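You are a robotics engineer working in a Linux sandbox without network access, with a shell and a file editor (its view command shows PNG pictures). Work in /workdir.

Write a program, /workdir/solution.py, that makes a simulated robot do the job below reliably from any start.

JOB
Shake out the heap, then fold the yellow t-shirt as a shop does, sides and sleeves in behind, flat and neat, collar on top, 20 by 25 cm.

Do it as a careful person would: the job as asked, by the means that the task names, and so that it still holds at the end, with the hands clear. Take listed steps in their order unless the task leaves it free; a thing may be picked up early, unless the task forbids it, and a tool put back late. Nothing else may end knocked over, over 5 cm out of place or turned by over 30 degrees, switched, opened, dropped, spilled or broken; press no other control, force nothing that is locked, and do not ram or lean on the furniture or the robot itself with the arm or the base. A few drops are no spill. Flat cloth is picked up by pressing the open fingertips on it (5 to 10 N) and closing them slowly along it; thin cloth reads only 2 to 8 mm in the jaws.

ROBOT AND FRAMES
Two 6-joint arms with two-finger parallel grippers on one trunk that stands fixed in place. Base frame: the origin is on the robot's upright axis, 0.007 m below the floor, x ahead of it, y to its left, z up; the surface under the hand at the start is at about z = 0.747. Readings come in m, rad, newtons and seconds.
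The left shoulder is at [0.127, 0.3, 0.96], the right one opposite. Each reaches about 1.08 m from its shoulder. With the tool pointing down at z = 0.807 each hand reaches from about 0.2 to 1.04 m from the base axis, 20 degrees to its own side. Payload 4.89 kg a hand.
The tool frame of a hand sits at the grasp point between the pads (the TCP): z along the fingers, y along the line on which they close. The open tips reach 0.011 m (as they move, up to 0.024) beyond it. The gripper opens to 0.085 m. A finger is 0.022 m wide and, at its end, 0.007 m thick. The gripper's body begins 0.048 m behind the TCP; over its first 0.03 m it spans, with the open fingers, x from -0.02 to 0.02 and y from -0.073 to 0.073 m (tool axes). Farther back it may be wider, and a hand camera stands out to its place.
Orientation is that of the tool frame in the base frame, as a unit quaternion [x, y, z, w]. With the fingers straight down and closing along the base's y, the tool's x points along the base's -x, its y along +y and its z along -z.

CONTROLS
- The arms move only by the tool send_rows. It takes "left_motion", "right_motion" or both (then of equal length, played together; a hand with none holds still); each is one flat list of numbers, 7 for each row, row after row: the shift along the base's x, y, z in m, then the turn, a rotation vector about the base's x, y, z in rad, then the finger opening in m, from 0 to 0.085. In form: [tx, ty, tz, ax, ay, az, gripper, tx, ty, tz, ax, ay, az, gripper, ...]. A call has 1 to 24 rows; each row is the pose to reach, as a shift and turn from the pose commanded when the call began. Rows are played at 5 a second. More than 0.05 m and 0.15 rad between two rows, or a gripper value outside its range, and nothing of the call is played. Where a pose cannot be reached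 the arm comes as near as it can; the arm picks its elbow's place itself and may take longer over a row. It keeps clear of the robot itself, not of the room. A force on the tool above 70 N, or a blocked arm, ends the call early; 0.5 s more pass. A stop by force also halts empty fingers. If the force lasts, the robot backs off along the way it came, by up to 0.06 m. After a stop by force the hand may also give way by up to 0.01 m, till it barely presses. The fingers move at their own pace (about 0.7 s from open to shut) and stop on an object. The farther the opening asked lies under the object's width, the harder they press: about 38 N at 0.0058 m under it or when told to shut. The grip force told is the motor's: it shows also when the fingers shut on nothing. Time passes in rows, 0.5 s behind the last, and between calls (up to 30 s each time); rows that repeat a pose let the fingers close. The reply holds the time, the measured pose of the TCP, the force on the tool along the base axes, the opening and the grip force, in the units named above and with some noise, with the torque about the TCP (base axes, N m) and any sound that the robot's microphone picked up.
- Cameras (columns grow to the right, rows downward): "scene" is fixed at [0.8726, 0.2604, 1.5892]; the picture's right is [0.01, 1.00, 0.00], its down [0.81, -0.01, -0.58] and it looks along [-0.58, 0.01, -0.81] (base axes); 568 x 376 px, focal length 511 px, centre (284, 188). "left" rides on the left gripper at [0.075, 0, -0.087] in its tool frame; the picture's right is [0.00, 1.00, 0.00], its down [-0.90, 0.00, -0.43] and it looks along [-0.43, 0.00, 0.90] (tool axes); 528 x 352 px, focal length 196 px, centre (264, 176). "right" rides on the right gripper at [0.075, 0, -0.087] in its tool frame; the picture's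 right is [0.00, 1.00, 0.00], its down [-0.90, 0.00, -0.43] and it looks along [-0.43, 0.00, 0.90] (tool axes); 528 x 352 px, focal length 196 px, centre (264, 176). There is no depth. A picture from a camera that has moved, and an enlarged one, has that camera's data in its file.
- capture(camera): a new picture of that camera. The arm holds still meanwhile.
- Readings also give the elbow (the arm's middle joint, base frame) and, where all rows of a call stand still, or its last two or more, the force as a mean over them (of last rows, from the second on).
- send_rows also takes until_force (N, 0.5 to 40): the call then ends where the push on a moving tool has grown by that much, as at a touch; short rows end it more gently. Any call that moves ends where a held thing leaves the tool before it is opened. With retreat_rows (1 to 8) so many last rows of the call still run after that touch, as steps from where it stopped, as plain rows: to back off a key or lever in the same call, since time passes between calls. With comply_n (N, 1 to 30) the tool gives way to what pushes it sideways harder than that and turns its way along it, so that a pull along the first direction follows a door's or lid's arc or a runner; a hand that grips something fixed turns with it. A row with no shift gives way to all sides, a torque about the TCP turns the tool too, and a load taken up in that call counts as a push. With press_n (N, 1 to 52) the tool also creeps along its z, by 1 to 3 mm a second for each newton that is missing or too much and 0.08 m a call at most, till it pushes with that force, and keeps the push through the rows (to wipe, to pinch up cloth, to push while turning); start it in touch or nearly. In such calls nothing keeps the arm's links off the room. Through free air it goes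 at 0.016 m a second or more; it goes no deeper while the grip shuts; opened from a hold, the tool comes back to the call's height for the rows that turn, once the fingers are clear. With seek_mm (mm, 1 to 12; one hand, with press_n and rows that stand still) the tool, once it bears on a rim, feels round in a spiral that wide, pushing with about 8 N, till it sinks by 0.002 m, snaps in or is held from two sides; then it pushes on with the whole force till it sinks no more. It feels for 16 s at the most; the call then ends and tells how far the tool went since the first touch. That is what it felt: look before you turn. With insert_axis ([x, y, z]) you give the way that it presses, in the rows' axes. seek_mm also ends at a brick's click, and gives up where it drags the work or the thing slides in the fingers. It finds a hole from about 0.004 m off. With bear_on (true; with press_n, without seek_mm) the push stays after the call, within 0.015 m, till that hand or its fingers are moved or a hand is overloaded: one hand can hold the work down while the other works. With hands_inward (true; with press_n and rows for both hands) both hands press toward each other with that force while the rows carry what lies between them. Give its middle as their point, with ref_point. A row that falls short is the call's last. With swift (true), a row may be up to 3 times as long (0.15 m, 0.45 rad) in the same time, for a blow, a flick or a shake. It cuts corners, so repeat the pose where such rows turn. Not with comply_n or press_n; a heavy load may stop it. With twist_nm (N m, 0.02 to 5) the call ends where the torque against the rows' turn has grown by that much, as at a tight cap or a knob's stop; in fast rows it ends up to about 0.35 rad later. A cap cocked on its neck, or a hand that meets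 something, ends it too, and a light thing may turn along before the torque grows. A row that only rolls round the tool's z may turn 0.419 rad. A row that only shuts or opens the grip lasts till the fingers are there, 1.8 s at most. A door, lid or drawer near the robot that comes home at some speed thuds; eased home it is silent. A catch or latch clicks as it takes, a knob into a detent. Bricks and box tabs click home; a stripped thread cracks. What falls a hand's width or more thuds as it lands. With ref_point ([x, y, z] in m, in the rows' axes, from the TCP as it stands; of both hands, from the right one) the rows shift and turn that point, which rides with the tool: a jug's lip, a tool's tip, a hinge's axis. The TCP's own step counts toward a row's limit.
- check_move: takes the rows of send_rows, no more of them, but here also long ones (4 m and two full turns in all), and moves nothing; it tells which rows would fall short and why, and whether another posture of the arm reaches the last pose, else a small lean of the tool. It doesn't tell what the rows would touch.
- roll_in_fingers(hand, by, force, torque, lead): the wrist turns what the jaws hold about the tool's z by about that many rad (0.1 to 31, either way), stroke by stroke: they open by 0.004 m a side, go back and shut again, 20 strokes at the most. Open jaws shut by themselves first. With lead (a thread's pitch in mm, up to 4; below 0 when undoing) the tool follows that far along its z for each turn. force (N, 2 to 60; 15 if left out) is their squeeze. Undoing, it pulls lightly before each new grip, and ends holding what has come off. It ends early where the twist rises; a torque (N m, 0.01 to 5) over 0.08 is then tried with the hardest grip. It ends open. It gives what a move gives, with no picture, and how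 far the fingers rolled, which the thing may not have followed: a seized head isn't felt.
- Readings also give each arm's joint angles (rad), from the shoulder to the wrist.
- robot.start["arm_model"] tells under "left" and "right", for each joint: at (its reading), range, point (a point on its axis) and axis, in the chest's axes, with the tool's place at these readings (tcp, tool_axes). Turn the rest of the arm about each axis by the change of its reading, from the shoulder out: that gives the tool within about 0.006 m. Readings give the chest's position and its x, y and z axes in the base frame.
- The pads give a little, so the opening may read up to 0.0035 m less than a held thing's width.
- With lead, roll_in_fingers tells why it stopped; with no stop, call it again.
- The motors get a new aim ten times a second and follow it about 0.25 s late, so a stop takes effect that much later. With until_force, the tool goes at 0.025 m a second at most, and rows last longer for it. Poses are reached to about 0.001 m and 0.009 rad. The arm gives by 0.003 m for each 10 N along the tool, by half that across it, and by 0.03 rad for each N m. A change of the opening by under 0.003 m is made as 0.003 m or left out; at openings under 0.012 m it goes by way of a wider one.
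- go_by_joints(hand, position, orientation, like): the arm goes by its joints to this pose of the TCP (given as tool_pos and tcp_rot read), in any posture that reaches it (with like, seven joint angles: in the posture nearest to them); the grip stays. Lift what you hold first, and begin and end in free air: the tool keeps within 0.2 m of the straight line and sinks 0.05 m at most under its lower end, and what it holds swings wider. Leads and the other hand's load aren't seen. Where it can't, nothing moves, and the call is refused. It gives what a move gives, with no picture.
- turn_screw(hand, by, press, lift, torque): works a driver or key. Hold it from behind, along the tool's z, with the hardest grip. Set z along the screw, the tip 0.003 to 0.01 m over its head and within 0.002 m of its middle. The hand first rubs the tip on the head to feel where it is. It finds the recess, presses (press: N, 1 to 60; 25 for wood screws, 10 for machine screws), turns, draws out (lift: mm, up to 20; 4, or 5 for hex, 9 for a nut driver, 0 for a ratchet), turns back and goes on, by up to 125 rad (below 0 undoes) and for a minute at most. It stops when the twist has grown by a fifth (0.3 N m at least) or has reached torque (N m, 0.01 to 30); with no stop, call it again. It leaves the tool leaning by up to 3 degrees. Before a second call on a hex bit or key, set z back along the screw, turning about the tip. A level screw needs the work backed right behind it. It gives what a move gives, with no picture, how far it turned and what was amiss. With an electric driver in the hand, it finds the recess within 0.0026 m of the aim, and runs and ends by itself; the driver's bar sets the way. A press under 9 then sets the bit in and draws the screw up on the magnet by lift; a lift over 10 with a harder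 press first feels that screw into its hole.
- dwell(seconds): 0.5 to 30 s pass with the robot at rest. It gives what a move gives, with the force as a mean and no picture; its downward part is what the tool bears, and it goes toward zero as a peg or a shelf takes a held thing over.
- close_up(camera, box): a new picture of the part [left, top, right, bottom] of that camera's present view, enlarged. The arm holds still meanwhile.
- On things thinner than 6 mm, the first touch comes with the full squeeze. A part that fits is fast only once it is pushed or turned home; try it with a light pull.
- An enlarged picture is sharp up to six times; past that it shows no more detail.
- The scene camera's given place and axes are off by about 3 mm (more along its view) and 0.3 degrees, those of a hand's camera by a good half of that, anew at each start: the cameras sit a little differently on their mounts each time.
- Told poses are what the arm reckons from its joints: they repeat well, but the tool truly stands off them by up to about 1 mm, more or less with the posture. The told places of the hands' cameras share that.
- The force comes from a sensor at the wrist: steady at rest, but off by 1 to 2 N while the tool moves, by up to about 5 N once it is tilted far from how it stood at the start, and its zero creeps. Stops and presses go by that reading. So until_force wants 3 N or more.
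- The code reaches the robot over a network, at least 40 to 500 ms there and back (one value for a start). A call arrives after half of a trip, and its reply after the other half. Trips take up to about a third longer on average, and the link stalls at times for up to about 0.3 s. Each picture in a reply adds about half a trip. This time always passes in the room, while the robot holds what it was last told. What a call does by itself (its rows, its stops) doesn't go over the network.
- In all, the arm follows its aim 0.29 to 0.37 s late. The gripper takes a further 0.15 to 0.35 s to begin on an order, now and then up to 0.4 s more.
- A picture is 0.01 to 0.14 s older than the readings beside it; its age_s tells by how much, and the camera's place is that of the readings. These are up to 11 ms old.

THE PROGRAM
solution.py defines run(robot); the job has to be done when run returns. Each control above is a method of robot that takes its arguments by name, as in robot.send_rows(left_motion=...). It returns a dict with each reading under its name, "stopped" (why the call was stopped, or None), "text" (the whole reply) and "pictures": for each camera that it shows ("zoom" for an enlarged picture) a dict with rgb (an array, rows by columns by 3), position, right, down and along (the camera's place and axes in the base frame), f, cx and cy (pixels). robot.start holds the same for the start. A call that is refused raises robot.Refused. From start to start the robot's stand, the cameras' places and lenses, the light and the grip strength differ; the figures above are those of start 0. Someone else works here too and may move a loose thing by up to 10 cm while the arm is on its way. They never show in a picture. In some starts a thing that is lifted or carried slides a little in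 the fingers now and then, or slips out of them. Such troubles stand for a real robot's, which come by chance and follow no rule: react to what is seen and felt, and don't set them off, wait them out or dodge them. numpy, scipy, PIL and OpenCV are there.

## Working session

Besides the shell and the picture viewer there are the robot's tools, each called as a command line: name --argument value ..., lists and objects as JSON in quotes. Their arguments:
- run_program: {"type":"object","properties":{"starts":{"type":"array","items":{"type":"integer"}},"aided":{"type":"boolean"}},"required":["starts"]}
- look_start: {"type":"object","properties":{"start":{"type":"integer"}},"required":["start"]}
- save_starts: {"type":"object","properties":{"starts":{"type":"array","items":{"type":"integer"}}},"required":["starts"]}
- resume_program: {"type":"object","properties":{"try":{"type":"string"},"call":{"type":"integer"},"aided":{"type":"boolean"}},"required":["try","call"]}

Start 0 reads:
time_s: 0.0
left_tool_pos: [0.5579, 0.5454, 1.0391]
left_tcp_rot: [0.001, 1.0, 0.0, 0.0]
left_ft_force: [0.0, 0.0, 0.0]
left_moment: [0.0, 0.0, 0.0]
left_opening: 0.0851
left_finger_force: 0.2
left_joint angles: [-0.51, 0.042, 0.0, 1.798, 1.838, 1.571, -0.511]
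left_elbow: [0.079, 0.4222, 1.3849]
right_tool_pos: [0.4743, -0.0082, 1.117]
right_tcp_rot: [0.0, 1.0, 0.0, 0.0]
right_ft_force: [0.0, 0.0, 0.0]
right_moment: [0.0, 0.0, 0.0]
right_opening: 0.0851
right_finger_force: 0.0
right_joint angles: [0.552, 0.182, 0.0, 1.436, 1.62, 1.571, 0.552]
right_elbow: [0.122, -0.3739, 1.378]
chest position: [0.0002, 0.0001, 0.9601]
chest axes: [[1.0, 0.0, 0.0], [0.0, 1.0, 0.0], [0.0, 0.0, 1.0]]
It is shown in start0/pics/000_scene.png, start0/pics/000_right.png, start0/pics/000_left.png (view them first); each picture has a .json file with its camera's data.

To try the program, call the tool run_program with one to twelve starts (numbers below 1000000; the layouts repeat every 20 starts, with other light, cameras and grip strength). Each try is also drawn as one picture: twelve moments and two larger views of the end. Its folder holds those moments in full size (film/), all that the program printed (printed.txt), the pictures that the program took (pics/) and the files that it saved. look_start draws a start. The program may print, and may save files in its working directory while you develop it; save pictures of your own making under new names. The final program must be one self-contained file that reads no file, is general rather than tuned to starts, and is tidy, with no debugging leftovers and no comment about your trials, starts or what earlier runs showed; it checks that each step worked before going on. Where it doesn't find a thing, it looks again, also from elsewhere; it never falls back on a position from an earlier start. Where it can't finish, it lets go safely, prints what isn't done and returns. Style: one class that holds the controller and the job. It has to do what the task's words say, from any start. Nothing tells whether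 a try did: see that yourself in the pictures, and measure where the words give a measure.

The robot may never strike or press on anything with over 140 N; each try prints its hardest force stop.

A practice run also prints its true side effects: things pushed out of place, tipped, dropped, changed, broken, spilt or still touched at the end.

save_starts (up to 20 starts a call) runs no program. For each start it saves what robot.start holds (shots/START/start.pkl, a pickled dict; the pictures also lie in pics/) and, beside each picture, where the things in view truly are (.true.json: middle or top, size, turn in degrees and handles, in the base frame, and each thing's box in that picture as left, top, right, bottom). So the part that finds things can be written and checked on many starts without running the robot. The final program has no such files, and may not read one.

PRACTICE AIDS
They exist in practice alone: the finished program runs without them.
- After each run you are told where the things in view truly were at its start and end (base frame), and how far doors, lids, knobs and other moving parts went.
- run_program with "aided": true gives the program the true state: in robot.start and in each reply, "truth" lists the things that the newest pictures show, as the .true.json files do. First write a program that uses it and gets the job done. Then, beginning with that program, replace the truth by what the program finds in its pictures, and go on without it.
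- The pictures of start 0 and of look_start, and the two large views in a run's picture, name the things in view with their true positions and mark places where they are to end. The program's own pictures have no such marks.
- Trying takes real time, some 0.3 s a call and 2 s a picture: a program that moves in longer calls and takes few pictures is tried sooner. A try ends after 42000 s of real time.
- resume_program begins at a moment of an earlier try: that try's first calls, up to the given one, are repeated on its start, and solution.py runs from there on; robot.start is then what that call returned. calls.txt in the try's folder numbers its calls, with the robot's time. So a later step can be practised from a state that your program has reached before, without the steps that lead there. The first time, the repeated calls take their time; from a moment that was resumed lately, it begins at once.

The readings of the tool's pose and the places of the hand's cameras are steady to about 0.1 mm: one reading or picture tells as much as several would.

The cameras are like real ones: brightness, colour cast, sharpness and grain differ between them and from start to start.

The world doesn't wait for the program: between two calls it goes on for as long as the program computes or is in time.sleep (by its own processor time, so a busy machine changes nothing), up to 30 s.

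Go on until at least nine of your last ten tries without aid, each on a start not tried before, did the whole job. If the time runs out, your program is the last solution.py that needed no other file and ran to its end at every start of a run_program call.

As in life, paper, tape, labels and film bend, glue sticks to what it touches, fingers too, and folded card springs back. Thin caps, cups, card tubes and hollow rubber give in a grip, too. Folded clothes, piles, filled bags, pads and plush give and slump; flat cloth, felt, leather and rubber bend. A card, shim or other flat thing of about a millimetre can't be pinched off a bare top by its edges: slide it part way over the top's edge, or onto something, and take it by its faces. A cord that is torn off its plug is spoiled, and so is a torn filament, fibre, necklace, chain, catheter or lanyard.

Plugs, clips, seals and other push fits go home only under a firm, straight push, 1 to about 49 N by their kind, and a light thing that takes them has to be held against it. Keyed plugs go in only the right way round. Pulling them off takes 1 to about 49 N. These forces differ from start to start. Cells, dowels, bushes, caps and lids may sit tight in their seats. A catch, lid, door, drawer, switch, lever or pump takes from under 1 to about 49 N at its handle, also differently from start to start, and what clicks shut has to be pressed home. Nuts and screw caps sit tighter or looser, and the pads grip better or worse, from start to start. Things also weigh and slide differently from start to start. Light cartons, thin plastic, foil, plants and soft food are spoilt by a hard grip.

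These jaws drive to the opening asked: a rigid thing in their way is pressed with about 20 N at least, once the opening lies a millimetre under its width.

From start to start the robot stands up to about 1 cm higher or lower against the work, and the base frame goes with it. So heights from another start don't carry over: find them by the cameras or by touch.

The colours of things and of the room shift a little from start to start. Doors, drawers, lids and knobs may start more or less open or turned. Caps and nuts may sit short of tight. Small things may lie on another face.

```bash
cd /workdir; ls -laR . | head -50; nproc; free -g; python3 -c "import numpy, scipy, cv2, PIL; print(numpy.__version__, scipy.__version__, cv2.__version__, PIL.__version__)"; cat start0/pics/*.json
```

```text
.:
total 16
drwxr-xr-x  4 agent agent 4096 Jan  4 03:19 .
drwxr-xr-x 22 root  root  4096 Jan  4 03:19 ..
drwxr-xr-x  2 agent agent 4096 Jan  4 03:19 pics
drwxr-xr-x  3 agent agent 4096 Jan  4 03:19 start0

./pics:
total 8
drwxr-xr-x 2 agent agent 4096 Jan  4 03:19 .
drwxr-xr-x 4 agent agent 4096 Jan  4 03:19 ..

./start0:
total 12
drwxr-xr-x 3 agent agent 4096 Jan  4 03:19 .
drwxr-xr-x 4 agent agent 4096 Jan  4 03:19 ..
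drwxr-xr-x 2 agent agent 4096 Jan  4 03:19 pics

./start0/pics:
total 844
drwxr-xr-x 2 agent agent   4096 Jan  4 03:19 .
drwxr-xr-x 3 agent agent   4096 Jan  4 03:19 ..
-rw-r--r-- 1 agent agent    193 Jan  1  1970 000_left.json
-rw-r--r-- 1 agent agent 217346 Jan  1  1970 000_left.png
-rw-r--r-- 1 agent agent    197 Jan  1  1970 000_right.json
-rw-r--r-- 1 agent agent 291298 Jan  1  1970 000_right.png
-rw-r--r-- 1 agent agent    196 Jan  1  1970 000_scene.json
-rw-r--r-- 1 agent agent 324951 Jan  1  1970 000_scene.png
2
               total        used        free      shared  buff/cache   available
Mem:               3           0           3           0           0           3
Swap:              0           0           0
2.3.5 1.16.1 4.12.0 12.3.0
{"position": [0.4835, 0.5457, 1.1259], "right": [-0.0005, 1.0, -0.0], "down": [0.9024, 0.0004, 0.4307], "along": [0.4307, 0.0002, -0.9024], "f": 196.0, "cx": 264.0, "cy": 176.0, "age_s": 0.043}{"position": [0.3994, -0.0094, 1.2036], "right": [-0.0017, 1.0, -0.0005], "down": [0.9023, 0.0018, 0.4311], "along": [0.4311, 0.0002, -0.9023], "f": 196.0, "cx": 264.0, "cy": 176.0, "age_s": 0.044}{"position": [0.8726, 0.2604, 1.5892], "right": [0.0115, 0.9999, 0.0], "down": [0.8117, -0.0093, -0.5841], "along": [-0.584, 0.0067, -0.8117], "f": 510.6, "cx": 284.0, "cy": 188.0, "age_s": 0.042}
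```

View /workdir/start0/pics/000_scene.png

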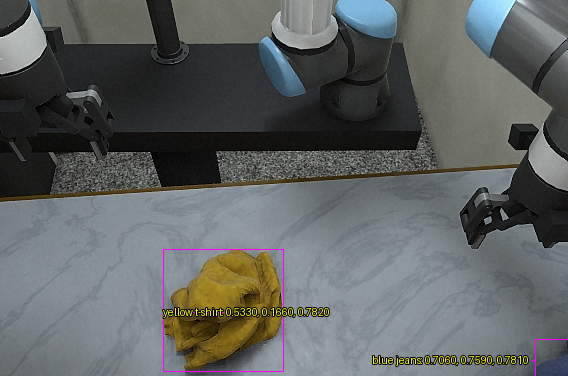

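View /workdir/start0/pics/000_right.png

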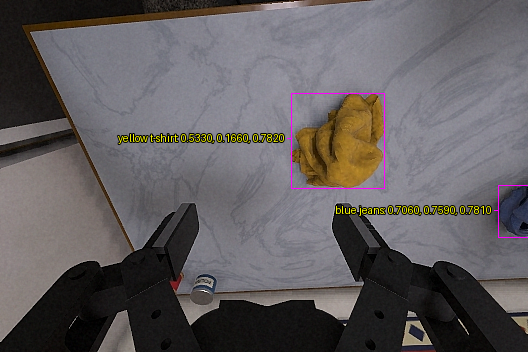

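View /workdir/start0/pics/000_left.png

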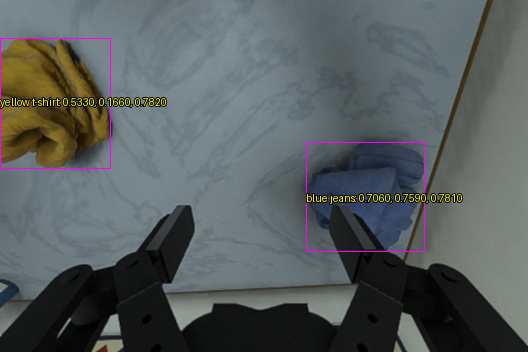

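save_starts --starts '[0,1,2,3,4,5,6,7,8,9,10,11,12,13,14,15,16,17,18,19]'

```text
shots/0: start.pkl, pics/000_scene.true.json, pics/000_right.true.json, pics/000_left.true.json
shots/1: start.pkl, pics/000_scene.true.json, pics/000_right.true.json, pics/000_left.true.json
shots/2: start.pkl, pics/000_scene.true.json, pics/000_right.true.json, pics/000_left.true.json
shots/3: start.pkl, pics/000_scene.true.json, pics/000_right.true.json, pics/000_left.true.json
shots/4: start.pkl, pics/000_scene.true.json, pics/000_right.true.json, pics/000_left.true.json
shots/5: start.pkl, pics/000_scene.true.json, pics/000_right.true.json, pics/000_left.true.json
shots/6: start.pkl, pics/000_scene.true.json, pics/000_right.true.json, pics/000_left.true.json
shots/7: start.pkl, pics/000_scene.true.json, pics/000_right.true.json, pics/000_left.true.json
shots/8: start.pkl, pics/000_scene.true.json, pics/000_right.true.json, pics/000_left.true.json
shots/9: start.pkl, pics/000_scene.true.json, pics/000_right.true.json, pics/000_left.true.json
shots/10: start.pkl, pics/000_scene.true.json, pics/000_right.true.json, pics/000_left.true.json
shots/11: start.pkl, pics/000_scene.true.json, pics/000_right.true.json, pics/000_left.true.json
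shots/12: start.pkl, pics/000_scene.true.json, pics/000_right.true.json, pics/000_left.true.json
shots/13: start.pkl, pics/000_scene.true.json, pics/000_right.true.json, pics/000_left.true.json
shots/14: start.pkl, pics/000_scene.true.json, pics/000_right.true.json, pics/000_left.true.json
shots/15: start.pkl, pics/000_scene.true.json, pics/000_right.true.json, pics/000_left.true.json
shots/16: start.pkl, pics/000_scene.true.json, pics/000_right.true.json, pics/000_left.true.json
shots/17: start.pkl, pics/000_scene.true.json, pics/000_right.true.json, pics/000_left.true.json
shots/18: start.pkl, pics/000_scene.true.json, pics/000_right.true.json, pics/000_left.true.json
shots/19: start.pkl, pics/000_scene.true.json, pics/000_right.true.json, pics/000_left.true.json
```

look_start --start 1

```text
time_s: 0.0
left_tool_pos: [0.5418, 0.4118, 1.1]
left_tcp_rot: [0.0, 1.0, 0.0, 0.001]
left_ft_force: [0.0, 0.0, 0.0]
left_moment: [0.0, 0.0, 0.0]
left_opening: 0.0851
left_finger_force: 0.1
left_joint angles: [-0.265, -0.065, 0.0, 1.742, 1.679, 1.571, -0.265]
left_elbow: [0.036, 0.4063, 1.384]
right_tool_pos: [0.5535, -0.0903, 1.0292]
right_tcp_rot: [0.0, 1.0, 0.001, 0.0]
right_ft_force: [0.0, 0.0, 0.0]
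right_moment: [0.0, 0.0, 0.0]
right_opening: 0.0851
right_finger_force: 0.0
right_joint angles: [0.36, 0.236, 0.0, 1.599, 1.834, 1.569, 0.361]
right_elbow: [0.1511, -0.3781, 1.3728]
chest position: [-0.0, 0.0, 0.96]
chest axes: [[1.0, -0.0001, 0.0], [0.0001, 1.0, 0.0], [0.0, 0.0, 1.0]]
pictures: runs/002_start1/pics/000_scene.png, runs/002_start1/pics/000_right.png, runs/002_start1/pics/000_left.png
```

```bash
cd /workdir; ls runs runs/*; ls shots/0 shots/0/pics; cat shots/0/pics/*.true.json; python3 -c "
import pickle
s=pickle.load(open('shots/0/start.pkl','rb'))
for k,v in s.items():
    if k=='pictures':
        for c,p in v.items(): print(c,{a:(b if a!='rgb' else b.shape) for a,b in p.items()})
    else: print(k,repr(v))
"
python3 -c "
import json,glob
for i in range(20):
    seen={}
    for f in glob.glob(f'shots/{i}/pics/*.true.json'):
        d=json.load(open(f))
        for t in (d if isinstance(d,list) else d.get('things',[])):
            seen[t['name']]=t
    print(i)
    for k,t in seen.items(): print('   ',t)
"
```

```text
runs:
002_start1

runs/002_start1:
pics
shots/0:
pics
start.pkl

shots/0/pics:
000_left.json
000_left.png
000_left.true.json
000_right.json
000_right.png
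000_right.true.json
000_scene.json
000_scene.png
000_scene.true.json
{"time_s": 0.0, "things": [{"name": "yellow t-shirt", "centre": [0.533, 0.166, 0.782], "corners": [[0.512, 0.064, 0.753], [0.636, 0.108, 0.756], [0.565, 0.253, 0.757], [0.42, 0.225, 0.751]], "top_z": 0.874, "own_corners": [[0.452, 0.164, 0.748], [0.526, 0.188, 0.748], [0.557, 0.069, 0.748], [0.467, 0.234, 0.75]], "lies_open": 0.17, "neck": [0.628, 0.12, 0.748], "box": [0, 38, 110, 168]}, {"name": "blue jeans", "centre": [0.706, 0.759, 0.781], "corners": [[0.754, 0.661, 0.788], [0.87, 0.838, 0.771], [0.618, 0.852, 0.749], [0.59, 0.74, 0.756]], "top_z": 0.844, "own_corners": [[0.871, 0.826, 0.77], [0.725, 0.861, 0.773], [0.618, 0.852, 0.749], [0.679, 0.76, 0.753]], "lies_open": 0.24, "neck": [0.62, 0.769, 0.748], "box": [306, 142, 424, 251]}]}{"time_s": 0.0, "things": [{"name": "yellow t-shirt", "centre": [0.533, 0.166, 0.782], "corners": [[0.512, 0.064, 0.753], [0.636, 0.108, 0.756], [0.565, 0.253, 0.757], [0.42, 0.225, 0.751]], "top_z": 0.874, "own_corners": [[0.452, 0.164, 0.748], [0.526, 0.188, 0.748], [0.557, 0.069, 0.748], [0.467, 0.234, 0.75]], "lies_open": 0.17, "neck": [0.628, 0.12, 0.748], "box": [291, 93, 384, 188]}, {"name": "blue jeans", "centre": [0.706, 0.759, 0.781], "corners": [[0.754, 0.661, 0.788], [0.87, 0.838, 0.771], [0.618, 0.852, 0.749], [0.59, 0.74, 0.756]], "top_z": 0.844, "own_corners": [[0.871, 0.826, 0.77], [0.725, 0.861, 0.773], [0.618, 0.852, 0.749], [0.679, 0.76, 0.753]], "lies_open": 0.24, "neck": [0.62, 0.769, 0.748], "box": [498, 185, 528, 237]}]}{"time_s": 0.0, "things": [{"name": "yellow t-shirt", "centre": [0.533, 0.166, 0.782], "corners": [[0.512, 0.064, 0.753], [0.636, 0.108, 0.756], [0.565, 0.253, 0.757], [0.42, 0.225, 0.751]], "top_z": 0.874, "own_corners": [[0.452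, 0.164, 0.748], [0.526, 0.188, 0.748], [0.557, 0.069, 0.748], [0.467, 0.234, 0.75]], "lies_open": 0.17, "neck": [0.628, 0.12, 0.748], "box": [163, 249, 283, 371]}, {"name": "blue jeans", "centre": [0.706, 0.759, 0.781], "corners": [[0.754, 0.661, 0.788], [0.87, 0.838, 0.771], [0.618, 0.852, 0.749], [0.59, 0.74, 0.756]], "top_z": 0.844, "own_corners": [[0.871, 0.826, 0.77], [0.725, 0.861, 0.773], [0.618, 0.852, 0.749], [0.679, 0.76, 0.753]], "lies_open": 0.24, "neck": [0.62, 0.769, 0.748], "box": [535, 339, 568, 376]}]}stopped None
text 'time_s: 0.0\nleft_tool_pos: [0.5579, 0.5454, 1.0391]\nleft_tcp_rot: [0.001, 1.0, 0.0, 0.0]\nleft_ft_force: [0.0, 0.0, 0.0]\nleft_moment: [0.0, 0.0, 0.0]\nleft_opening: 0.0851\nleft_finger_force: 0.2\nleft_joint angles: [-0.51, 0.042, 0.0, 1.798, 1.838, 1.571, -0.511]\nleft_elbow: [0.079, 0.4222, 1.3849]\nright_tool_pos: [0.4743, -0.0082, 1.117]\nright_tcp_rot: [0.0, 1.0, 0.0, 0.0]\nright_ft_force: [0.0, 0.0, 0.0]\nright_moment: [0.0, 0.0, 0.0]\nright_opening: 0.0851\nright_finger_force: 0.0\nright_joint angles: [0.552, 0.182, 0.0, 1.436, 1.62, 1.571, 0.552]\nright_elbow: [0.122, -0.3739, 1.378]\nchest position: [0.0002, 0.0001, 0.9601]\nchest axes: [[1.0, 0.0, 0.0], [0.0, 1.0, 0.0], [0.0, 0.0, 1.0]]'
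time_s 0.0
left_tool_pos [0.5579, 0.5454, 1.0391]
left_tcp_rot [0.001, 1.0, 0.0, 0.0]
left_ft_force [0.0, 0.0, 0.0]
left_moment [0.0, 0.0, 0.0]
left_opening 0.0851
left_finger_force 0.2
left_joint angles [-0.51, 0.042, 0.0, 1.798, 1.838, 1.571, -0.511]
left_elbow [0.079, 0.4222, 1.3849]
right_tool_pos [0.4743, -0.0082, 1.117]
right_tcp_rot [0.0, 1.0, 0.0, 0.0]
right_ft_force [0.0, 0.0, 0.0]
right_moment [0.0, 0.0, 0.0]
right_opening 0.0851
right_finger_force 0.0
right_joint angles [0.552, 0.182, 0.0, 1.436, 1.62, 1.571, 0.552]
right_elbow [0.122, -0.3739, 1.378]
chest position [0.0002, 0.0001, 0.9601]
chest axes [[1.0, 0.0, 0.0], [0.0, 1.0, 0.0], [0.0, 0.0, 1.0]]
scene {'position': array([0.8726, 0.2604, 1.5892]), 'right': array([0.0115, 0.9999, 0.    ]), 'down': array([ 0.8117, -0.0093, -0.5841]), 'along': array([-0.584 ,  0.0067, -0.8117]), 'f': 510.6, 'cx': 284.0, 'cy': 188.0, 'age_s': 0.042, 'rgb': (376, 568, 3)}
right {'position': array([ 0.3994, -0.0094,  1.2036]), 'right': array([-1.7e-03,  1.0e+00, -5.0e-04]), 'down': array([0.9023, 0.0018, 0.4311]), 'along': array([ 4.311e-01,  2.000e-04, -9.023e-01]), 'f': 196.0, 'cx': 264.0, 'cy': 176.0, 'age_s': 0.044, 'rgb': (352, 528, 3)}
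left {'position': array([0.4835, 0.5457, 1.1259]), 'right': array([-5.e-04,  1.e+00, -0.e+00]), 'down': array([9.024e-01, 4.000e-04, 4.307e-01]), 'along': array([ 4.307e-01,  2.000e-04, -9.024e-01]), 'f': 196.0, 'cx': 264.0, 'cy': 176.0, 'age_s': 0.043, 'rgb': (352, 528, 3)}
arm_model {'left': {'at': [-0.51051, 0.04102, 0.0, 1.79699, 1.83818, 1.57149, -0.51138], 'range': [[-2.96706, 2.96706], [-1.65806, 1.95477], [0.0, 0.0], [0.03491, 2.86234], [-1.15192, 4.76475], [-2.96706, 2.96706], [-3.05433, 3.05433]], 'point': [[0.06, 0.42, 0.0], [0.1274, 0.2996, 0.0], [0.1274, 0.2996, 0.0], [0.0787, 0.4224, 0.4246], [0.4085, 0.6071, 0.3211], [0.4706, 0.4963, 0.3211], [0.5578, 0.5452, 0.2211]], 'axis': [[0.0, 0.0, -1.0], [-0.4886, 0.8725, 0.0], [0.0, 0.0, 0.0], [-0.4886, 0.8725, 0.0], [0.4886, -0.8725, 0.0], [0.8725, 0.4886, 0.0], [0.0003, -0.0006, 1.0]], 'slides': [False, False, False, False, False, False, False], 'tcp': [0.5578, 0.5453, 0.079], 'tool_axes': [[-1.0, 0.0009, 0.0003], [0.0009, 1.0, 0.0006], [-0.0003, 0.0006, -1.0]]}, 'right': {'at': [0.55083, 0.18204, 0.0, 1.4371, 1.61914, 1.5708, 0.551], 'range': [[-2.96706, 2.96706], [-1.65806, 1.95477], [0.0, 0.0], [0.03491, 2.86234], [-1.15192, 4.76475], [-2.96706, 2.96706], [-3.05433, 3.05433]], 'point': [[0.06, -0.42, 0.0], [-0.0122, -0.3024, 0.0], [-0.0122, -0.3024, 0.0], [0.1219, -0.3737, 0.418], [0.4556, -0.1688, 0.399], [0.3891, -0.0606, 0.399], [0.4743, -0.0083, 0.299]], 'axis': [[0.0, 0.0, 1.0], [-0.5234, 0.8521, 0.0], [0.0, 0.0, 0.0], [-0.5234, 0.8521, 0.0], [0.5234, -0.8521, 0.0], [-0.8521, -0.5234, 0.0], [0.0, 0.0, -1.0]], 'slides': [False, False, False, False, False, False, False], 'tcp': [0.4743, -0.0083, 0.1569], 'tool_axes': [[-1.0, 0.0001, 0.0], [0.0001, 1.0, 0.0], [0.0, 0.0, -1.0]]}}
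0
    {'name': 'yellow t-shirt', 'centre': [0.533, 0.166, 0.782], 'corners': [[0.512, 0.064, 0.753], [0.636, 0.108, 0.756], [0.565, 0.253, 0.757], [0.42, 0.225, 0.751]], 'top_z': 0.874, 'own_corners': [[0.452, 0.164, 0.748], [0.526, 0.188, 0.748], [0.557, 0.069, 0.748], [0.467, 0.234, 0.75]], 'lies_open': 0.17, 'neck': [0.628, 0.12, 0.748], 'box': [0, 38, 110, 168]}
    {'name': 'blue jeans', 'centre': [0.706, 0.759, 0.781], 'corners': [[0.754, 0.661, 0.788], [0.87, 0.838, 0.771], [0.618, 0.852, 0.749], [0.59, 0.74, 0.756]], 'top_z': 0.844, 'own_corners': [[0.871, 0.826, 0.77], [0.725, 0.861, 0.773], [0.618, 0.852, 0.749], [0.679, 0.76, 0.753]], 'lies_open': 0.24, 'neck': [0.62, 0.769, 0.748], 'box': [306, 142, 424, 251]}
1
    {'name': 'yellow t-shirt', 'centre': [0.539, 0.138, 0.776], 'corners': [[0.507, 0.05, 0.751], [0.652, 0.079, 0.744], [0.559, 0.24, 0.747], [0.437, 0.196, 0.75]], 'top_z': 0.868, 'own_corners': [[0.62, 0.14, 0.742], [0.546, 0.115, 0.742], [0.515, 0.234, 0.741], [0.605, 0.07, 0.743]], 'lies_open': 0.17, 'neck': [0.444, 0.183, 0.742], 'box': [71, 64, 187, 168]}
2
    {'name': 'yellow t-shirt', 'centre': [0.679, -0.053, 0.774], 'corners': [[0.63, -0.132, 0.749], [0.778, -0.133, 0.743], [0.719, 0.043, 0.745], [0.59, 0.024, 0.749]], 'top_z': 0.867, 'own_corners': [[0.758, -0.067, 0.741], [0.681, -0.076, 0.74], [0.674, 0.046, 0.74], [0.73, -0.133, 0.742]], 'lies_open': 0.17, 'neck': [0.595, 0.011, 0.741], 'box': [27, 104, 173, 204]}
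3
    {'name': 'yellow t-shirt', 'centre': [0.628, 0.014, 0.776], 'corners': [[0.614, -0.11, 0.744], [0.711, -0.04, 0.743], [0.643, 0.134, 0.75], [0.541, 0.083, 0.749]], 'top_z': 0.859, 'own_corners': [[0.578, 0.083, 0.747], [0.587, 0.001, 0.742], [0.62, -0.097, 0.742], [0.557, 0.078, 0.742]], 'lies_open': 0.17, 'neck': [0.683, -0.017, 0.743], 'box': [131, 128, 238, 213]}
4
    {'name': 'yellow t-shirt', 'centre': [0.546, -0.26, 0.771], 'corners': [[0.491, -0.336, 0.746], [0.639, -0.347, 0.739], [0.592, -0.167, 0.742], [0.462, -0.177, 0.745]], 'top_z': 0.863, 'own_corners': [[0.624, -0.28, 0.737], [0.546, -0.283, 0.737], [0.548, -0.16, 0.737], [0.591, -0.343, 0.738]], 'lies_open': 0.17, 'neck': [0.466, -0.191, 0.737], 'box': [90, 114, 194, 191]}
5
    {'name': 'yellow t-shirt', 'centre': [0.58, -0.225, 0.77], 'corners': [[0.551, -0.343, 0.743], [0.658, -0.314, 0.74], [0.638, -0.165, 0.774], [0.468, -0.165, 0.74]], 'top_z': 0.832, 'own_corners': [[0.532, -0.226, 0.74], [0.526, -0.266, 0.74], [0.557, -0.331, 0.739], [0.515, -0.153, 0.74]], 'lies_open': 0.17, 'neck': [0.643, -0.304, 0.74], 'box': [134, 116, 221, 207]}
6
    {'name': 'yellow t-shirt', 'centre': [0.59, -0.222, 0.783], 'corners': [[0.591, -0.334, 0.75], [0.658, -0.15, 0.762], [0.535, -0.106, 0.759], [0.504, -0.275, 0.763]], 'top_z': 0.865, 'own_corners': [[0.592, -0.251, 0.748], [0.506, -0.221, 0.751], [0.548, -0.231, 0.767], [0.546, -0.316, 0.757]], 'lies_open': 0.17, 'neck': [0.591, -0.14, 0.794], 'box': [83, 92, 215, 204]}
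7
    {'name': 'yellow t-shirt', 'centre': [0.533, 0.211, 0.781], 'corners': [[0.522, 0.108, 0.752], [0.641, 0.163, 0.755], [0.557, 0.301, 0.756], [0.415, 0.26, 0.75]], 'top_z': 0.873, 'own_corners': [[0.453, 0.202, 0.747], [0.525, 0.233, 0.747], [0.566, 0.117, 0.747], [0.461, 0.273, 0.748]], 'lies_open': 0.17, 'neck': [0.632, 0.174, 0.747], 'box': [107, 99, 198, 197]}
8
    {'name': 'yellow t-shirt', 'centre': [0.567, 0.173, 0.771], 'corners': [[0.546, 0.071, 0.742], [0.669, 0.114, 0.745], [0.6, 0.26, 0.746], [0.455, 0.233, 0.74]], 'top_z': 0.863, 'own_corners': [[0.487, 0.172, 0.738], [0.561, 0.195, 0.737], [0.59, 0.076, 0.737], [0.502, 0.241, 0.739]], 'lies_open': 0.17, 'neck': [0.662, 0.126, 0.737], 'box': [0, 72, 135, 199]}
    {'name': 'blue jeans', 'centre': [0.745, 0.764, 0.77], 'corners': [[0.792, 0.666, 0.778], [0.91, 0.842, 0.76], [0.658, 0.858, 0.738], [0.629, 0.746, 0.745]], 'top_z': 0.833, 'own_corners': [[0.911, 0.83, 0.76], [0.764, 0.866, 0.762], [0.658, 0.858, 0.738], [0.718, 0.765, 0.742]], 'lies_open': 0.24, 'neck': [0.659, 0.775, 0.737], 'box': [324, 171, 444, 263]}
9
    {'name': 'yellow t-shirt', 'centre': [0.556, 0.141, 0.767], 'corners': [[0.534, 0.04, 0.738], [0.658, 0.082, 0.741], [0.588, 0.228, 0.742], [0.443, 0.201, 0.736]], 'top_z': 0.859, 'own_corners': [[0.475, 0.14, 0.733], [0.549, 0.164, 0.733], [0.579, 0.044, 0.733], [0.49, 0.21, 0.735]], 'lies_open': 0.17, 'neck': [0.65, 0.094, 0.733], 'box': [109, 95, 208, 200]}
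10
    {'name': 'yellow t-shirt', 'centre': [0.554, -0.184, 0.783], 'corners': [[0.5, -0.278, 0.747], [0.658, -0.223, 0.757], [0.622, -0.078, 0.779], [0.469, -0.147, 0.763]], 'top_z': 0.861, 'own_corners': [[0.475, -0.163, 0.747], [0.564, -0.167, 0.746], [0.604, -0.177, 0.746], [0.6, -0.112, 0.746]], 'lies_open': 0.16, 'neck': [0.646, -0.205, 0.751], 'box': [0, 9, 162, 149]}
    {'name': 'blue jeans', 'centre': [0.858, 0.353, 0.779], 'corners': [[0.881, 0.246, 0.787], [1.036, 0.392, 0.769], [0.793, 0.464, 0.747], [0.74, 0.361, 0.754]], 'top_z': 0.842, 'own_corners': [[1.034, 0.38, 0.769], [0.899, 0.448, 0.771], [0.793, 0.464, 0.747], [0.831, 0.36, 0.751]], 'lies_open': 0.24, 'neck': [0.776, 0.382, 0.746], 'box': [322, 184, 435, 265]}
11
    {'name': 'yellow t-shirt', 'centre': [0.464, 0.102, 0.772], 'corners': [[0.434, 0.002, 0.743], [0.561, 0.035, 0.746], [0.503, 0.186, 0.747], [0.356, 0.171, 0.74]], 'top_z': 0.864, 'own_corners': [[0.383, 0.107, 0.738], [0.459, 0.125, 0.738], [0.479, 0.003, 0.737], [0.404, 0.175, 0.739]], 'lies_open': 0.17, 'neck': [0.554, 0.048, 0.738], 'box': [32, 19, 163, 140]}
    {'name': 'blue jeans', 'centre': [0.687, 0.678, 0.771], 'corners': [[0.726, 0.577, 0.778], [0.857, 0.743, 0.761], [0.606, 0.779, 0.739], [0.569, 0.669, 0.746]], 'top_z': 0.834, 'own_corners': [[0.857, 0.731, 0.76], [0.713, 0.779, 0.762], [0.606, 0.779, 0.739], [0.659, 0.681, 0.743]], 'lies_open': 0.24, 'neck': [0.601, 0.695, 0.738], 'box': [329, 140, 438, 246]}
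12
    {'name': 'yellow t-shirt', 'centre': [0.461, 0.102, 0.766], 'corners': [[0.42, 0.018, 0.741], [0.567, 0.032, 0.735], [0.491, 0.201, 0.737], [0.364, 0.17, 0.741]], 'top_z': 0.859, 'own_corners': [[0.541, 0.096, 0.733], [0.465, 0.079, 0.732], [0.446, 0.2, 0.732], [0.519, 0.028, 0.734]], 'lies_open': 0.17, 'neck': [0.37, 0.157, 0.732], 'box': [0, 0, 124, 86]}
    {'name': 'blue jeans', 'centre': [0.708, 0.695, 0.765], 'corners': [[0.746, 0.593, 0.773], [0.879, 0.758, 0.755], [0.629, 0.797, 0.733], [0.591, 0.687, 0.74]], 'top_z': 0.828, 'own_corners': [[0.879, 0.746, 0.755], [0.736, 0.795, 0.757], [0.629, 0.797, 0.733], [0.681, 0.699, 0.737]], 'lies_open': 0.24, 'neck': [0.623, 0.713, 0.732], 'box': [327, 95, 452, 224]}
    {'name': 'tin of metal polish', 'centre': [0.93, -0.299, 0.761], 'size': [0.075, 0.075, 0.06], 'yaw': -91.0, 'tilt': 0, 'foot_top_z': [0.731, 0.791], 'box': [0, 230, 4, 242]}
13
    {'name': 'yellow t-shirt', 'centre': [0.558, 0.23, 0.775], 'corners': [[0.52, 0.145, 0.751], [0.631, 0.155, 0.763], [0.569, 0.364, 0.742], [0.461, 0.316, 0.749]], 'top_z': 0.844, 'own_corners': [[0.524, 0.297, 0.747], [0.523, 0.201, 0.742], [0.597, 0.125, 0.742], [0.48, 0.314, 0.742]], 'lies_open': 0.17, 'neck': [0.547, 0.299, 0.742], 'box': [94, 158, 213, 246]}
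14
    {'name': 'yellow t-shirt', 'centre': [0.603, -0.017, 0.766], 'corners': [[0.557, -0.098, 0.741], [0.705, -0.093, 0.734], [0.639, 0.081, 0.737], [0.511, 0.057, 0.74]], 'top_z': 0.858, 'own_corners': [[0.683, -0.028, 0.732], [0.606, -0.04, 0.732], [0.594, 0.083, 0.732], [0.657, -0.094, 0.733]], 'lies_open': 0.17, 'neck': [0.516, 0.044, 0.732], 'box': [11, 20, 178, 153]}
15
    {'name': 'yellow t-shirt', 'centre': [0.504, 0.028, 0.77], 'corners': [[0.459, -0.054, 0.745], [0.607, -0.047, 0.738], [0.539, 0.126, 0.741], [0.411, 0.101, 0.744]], 'top_z': 0.862, 'own_corners': [[0.584, 0.018, 0.736], [0.507, 0.005, 0.736], [0.494, 0.127, 0.736], [0.559, -0.049, 0.737]], 'lies_open': 0.17, 'neck': [0.417, 0.087, 0.736], 'box': [57, 0, 191, 117]}
16
    {'name': 'yellow t-shirt', 'centre': [0.514, 0.142, 0.784], 'corners': [[0.485, 0.054, 0.759], [0.629, 0.087, 0.752], [0.531, 0.244, 0.755], [0.409, 0.196, 0.758]], 'top_z': 0.877, 'own_corners': [[0.594, 0.146, 0.75], [0.521, 0.12, 0.75], [0.486, 0.238, 0.75], [0.582, 0.076, 0.751]], 'lies_open': 0.17, 'neck': [0.417, 0.185, 0.75], 'box': [94, 103, 198, 197]}
17
    {'name': 'yellow t-shirt', 'centre': [0.587, -0.019, 0.768], 'corners': [[0.541, -0.099, 0.743], [0.688, -0.096, 0.736], [0.624, 0.079, 0.739], [0.495, 0.056, 0.742]], 'top_z': 0.861, 'own_corners': [[0.666, -0.03, 0.734], [0.589, -0.042, 0.734], [0.579, 0.081, 0.734], [0.64, -0.097, 0.735]], 'lies_open': 0.17, 'neck': [0.501, 0.042, 0.734], 'box': [76, 46, 203, 157]}
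18
    {'name': 'yellow t-shirt', 'centre': [0.532, 0.042, 0.781], 'corners': [[0.497, -0.056, 0.752], [0.625, -0.031, 0.755], [0.576, 0.123, 0.756], [0.429, 0.117, 0.75]], 'top_z': 0.873, 'own_corners': [[0.452, 0.052, 0.747], [0.529, 0.065, 0.747], [0.541, -0.058, 0.747], [0.477, 0.119, 0.748]], 'lies_open': 0.17, 'neck': [0.619, -0.018, 0.747], 'box': [115, 44, 220, 155]}
19
    {'name': 'yellow t-shirt', 'centre': [0.531, 0.173, 0.78], 'corners': [[0.514, 0.071, 0.751], [0.635, 0.118, 0.755], [0.56, 0.261, 0.755], [0.416, 0.229, 0.749]], 'top_z': 0.872, 'own_corners': [[0.45, 0.169, 0.747], [0.524, 0.195, 0.747], [0.558, 0.077, 0.746], [0.463, 0.239, 0.748]], 'lies_open': 0.17, 'neck': [0.627, 0.13, 0.747], 'box': [0, 45, 117, 175]}
    {'name': 'blue jeans', 'centre': [0.684, 0.772, 0.779], 'corners': [[0.735, 0.675, 0.787], [0.846, 0.856, 0.77], [0.593, 0.862, 0.748], [0.569, 0.748, 0.755]], 'top_z': 0.843, 'own_corners': [[0.847, 0.844, 0.769], [0.699, 0.875, 0.771], [0.593, 0.862, 0.748], [0.657, 0.771, 0.752]], 'lies_open': 0.24, 'neck': [0.597, 0.778, 0.747], 'box': [315, 138, 438, 256]}
```

```bash
cd /workdir; mkdir -p dev; python3 -c "
from PIL import Image
import numpy as np
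for cam in ['scene','right','left']:
  for part in range(2):
    ims=[Image.open(f'shots/{i}/pics/000_{cam}.png').convert('RGB') for i in range(part*10,part*10+10)]
    w,h=ims[0].size
    M=Image.new('RGB',(w*3,h*4))
    for k,im in enumerate(ims): M.paste(im,((k%3)*w,(k//3)*h))
    M.save(f'dev/m_{cam}{part}.png')
"
```

```text
(no output)
```

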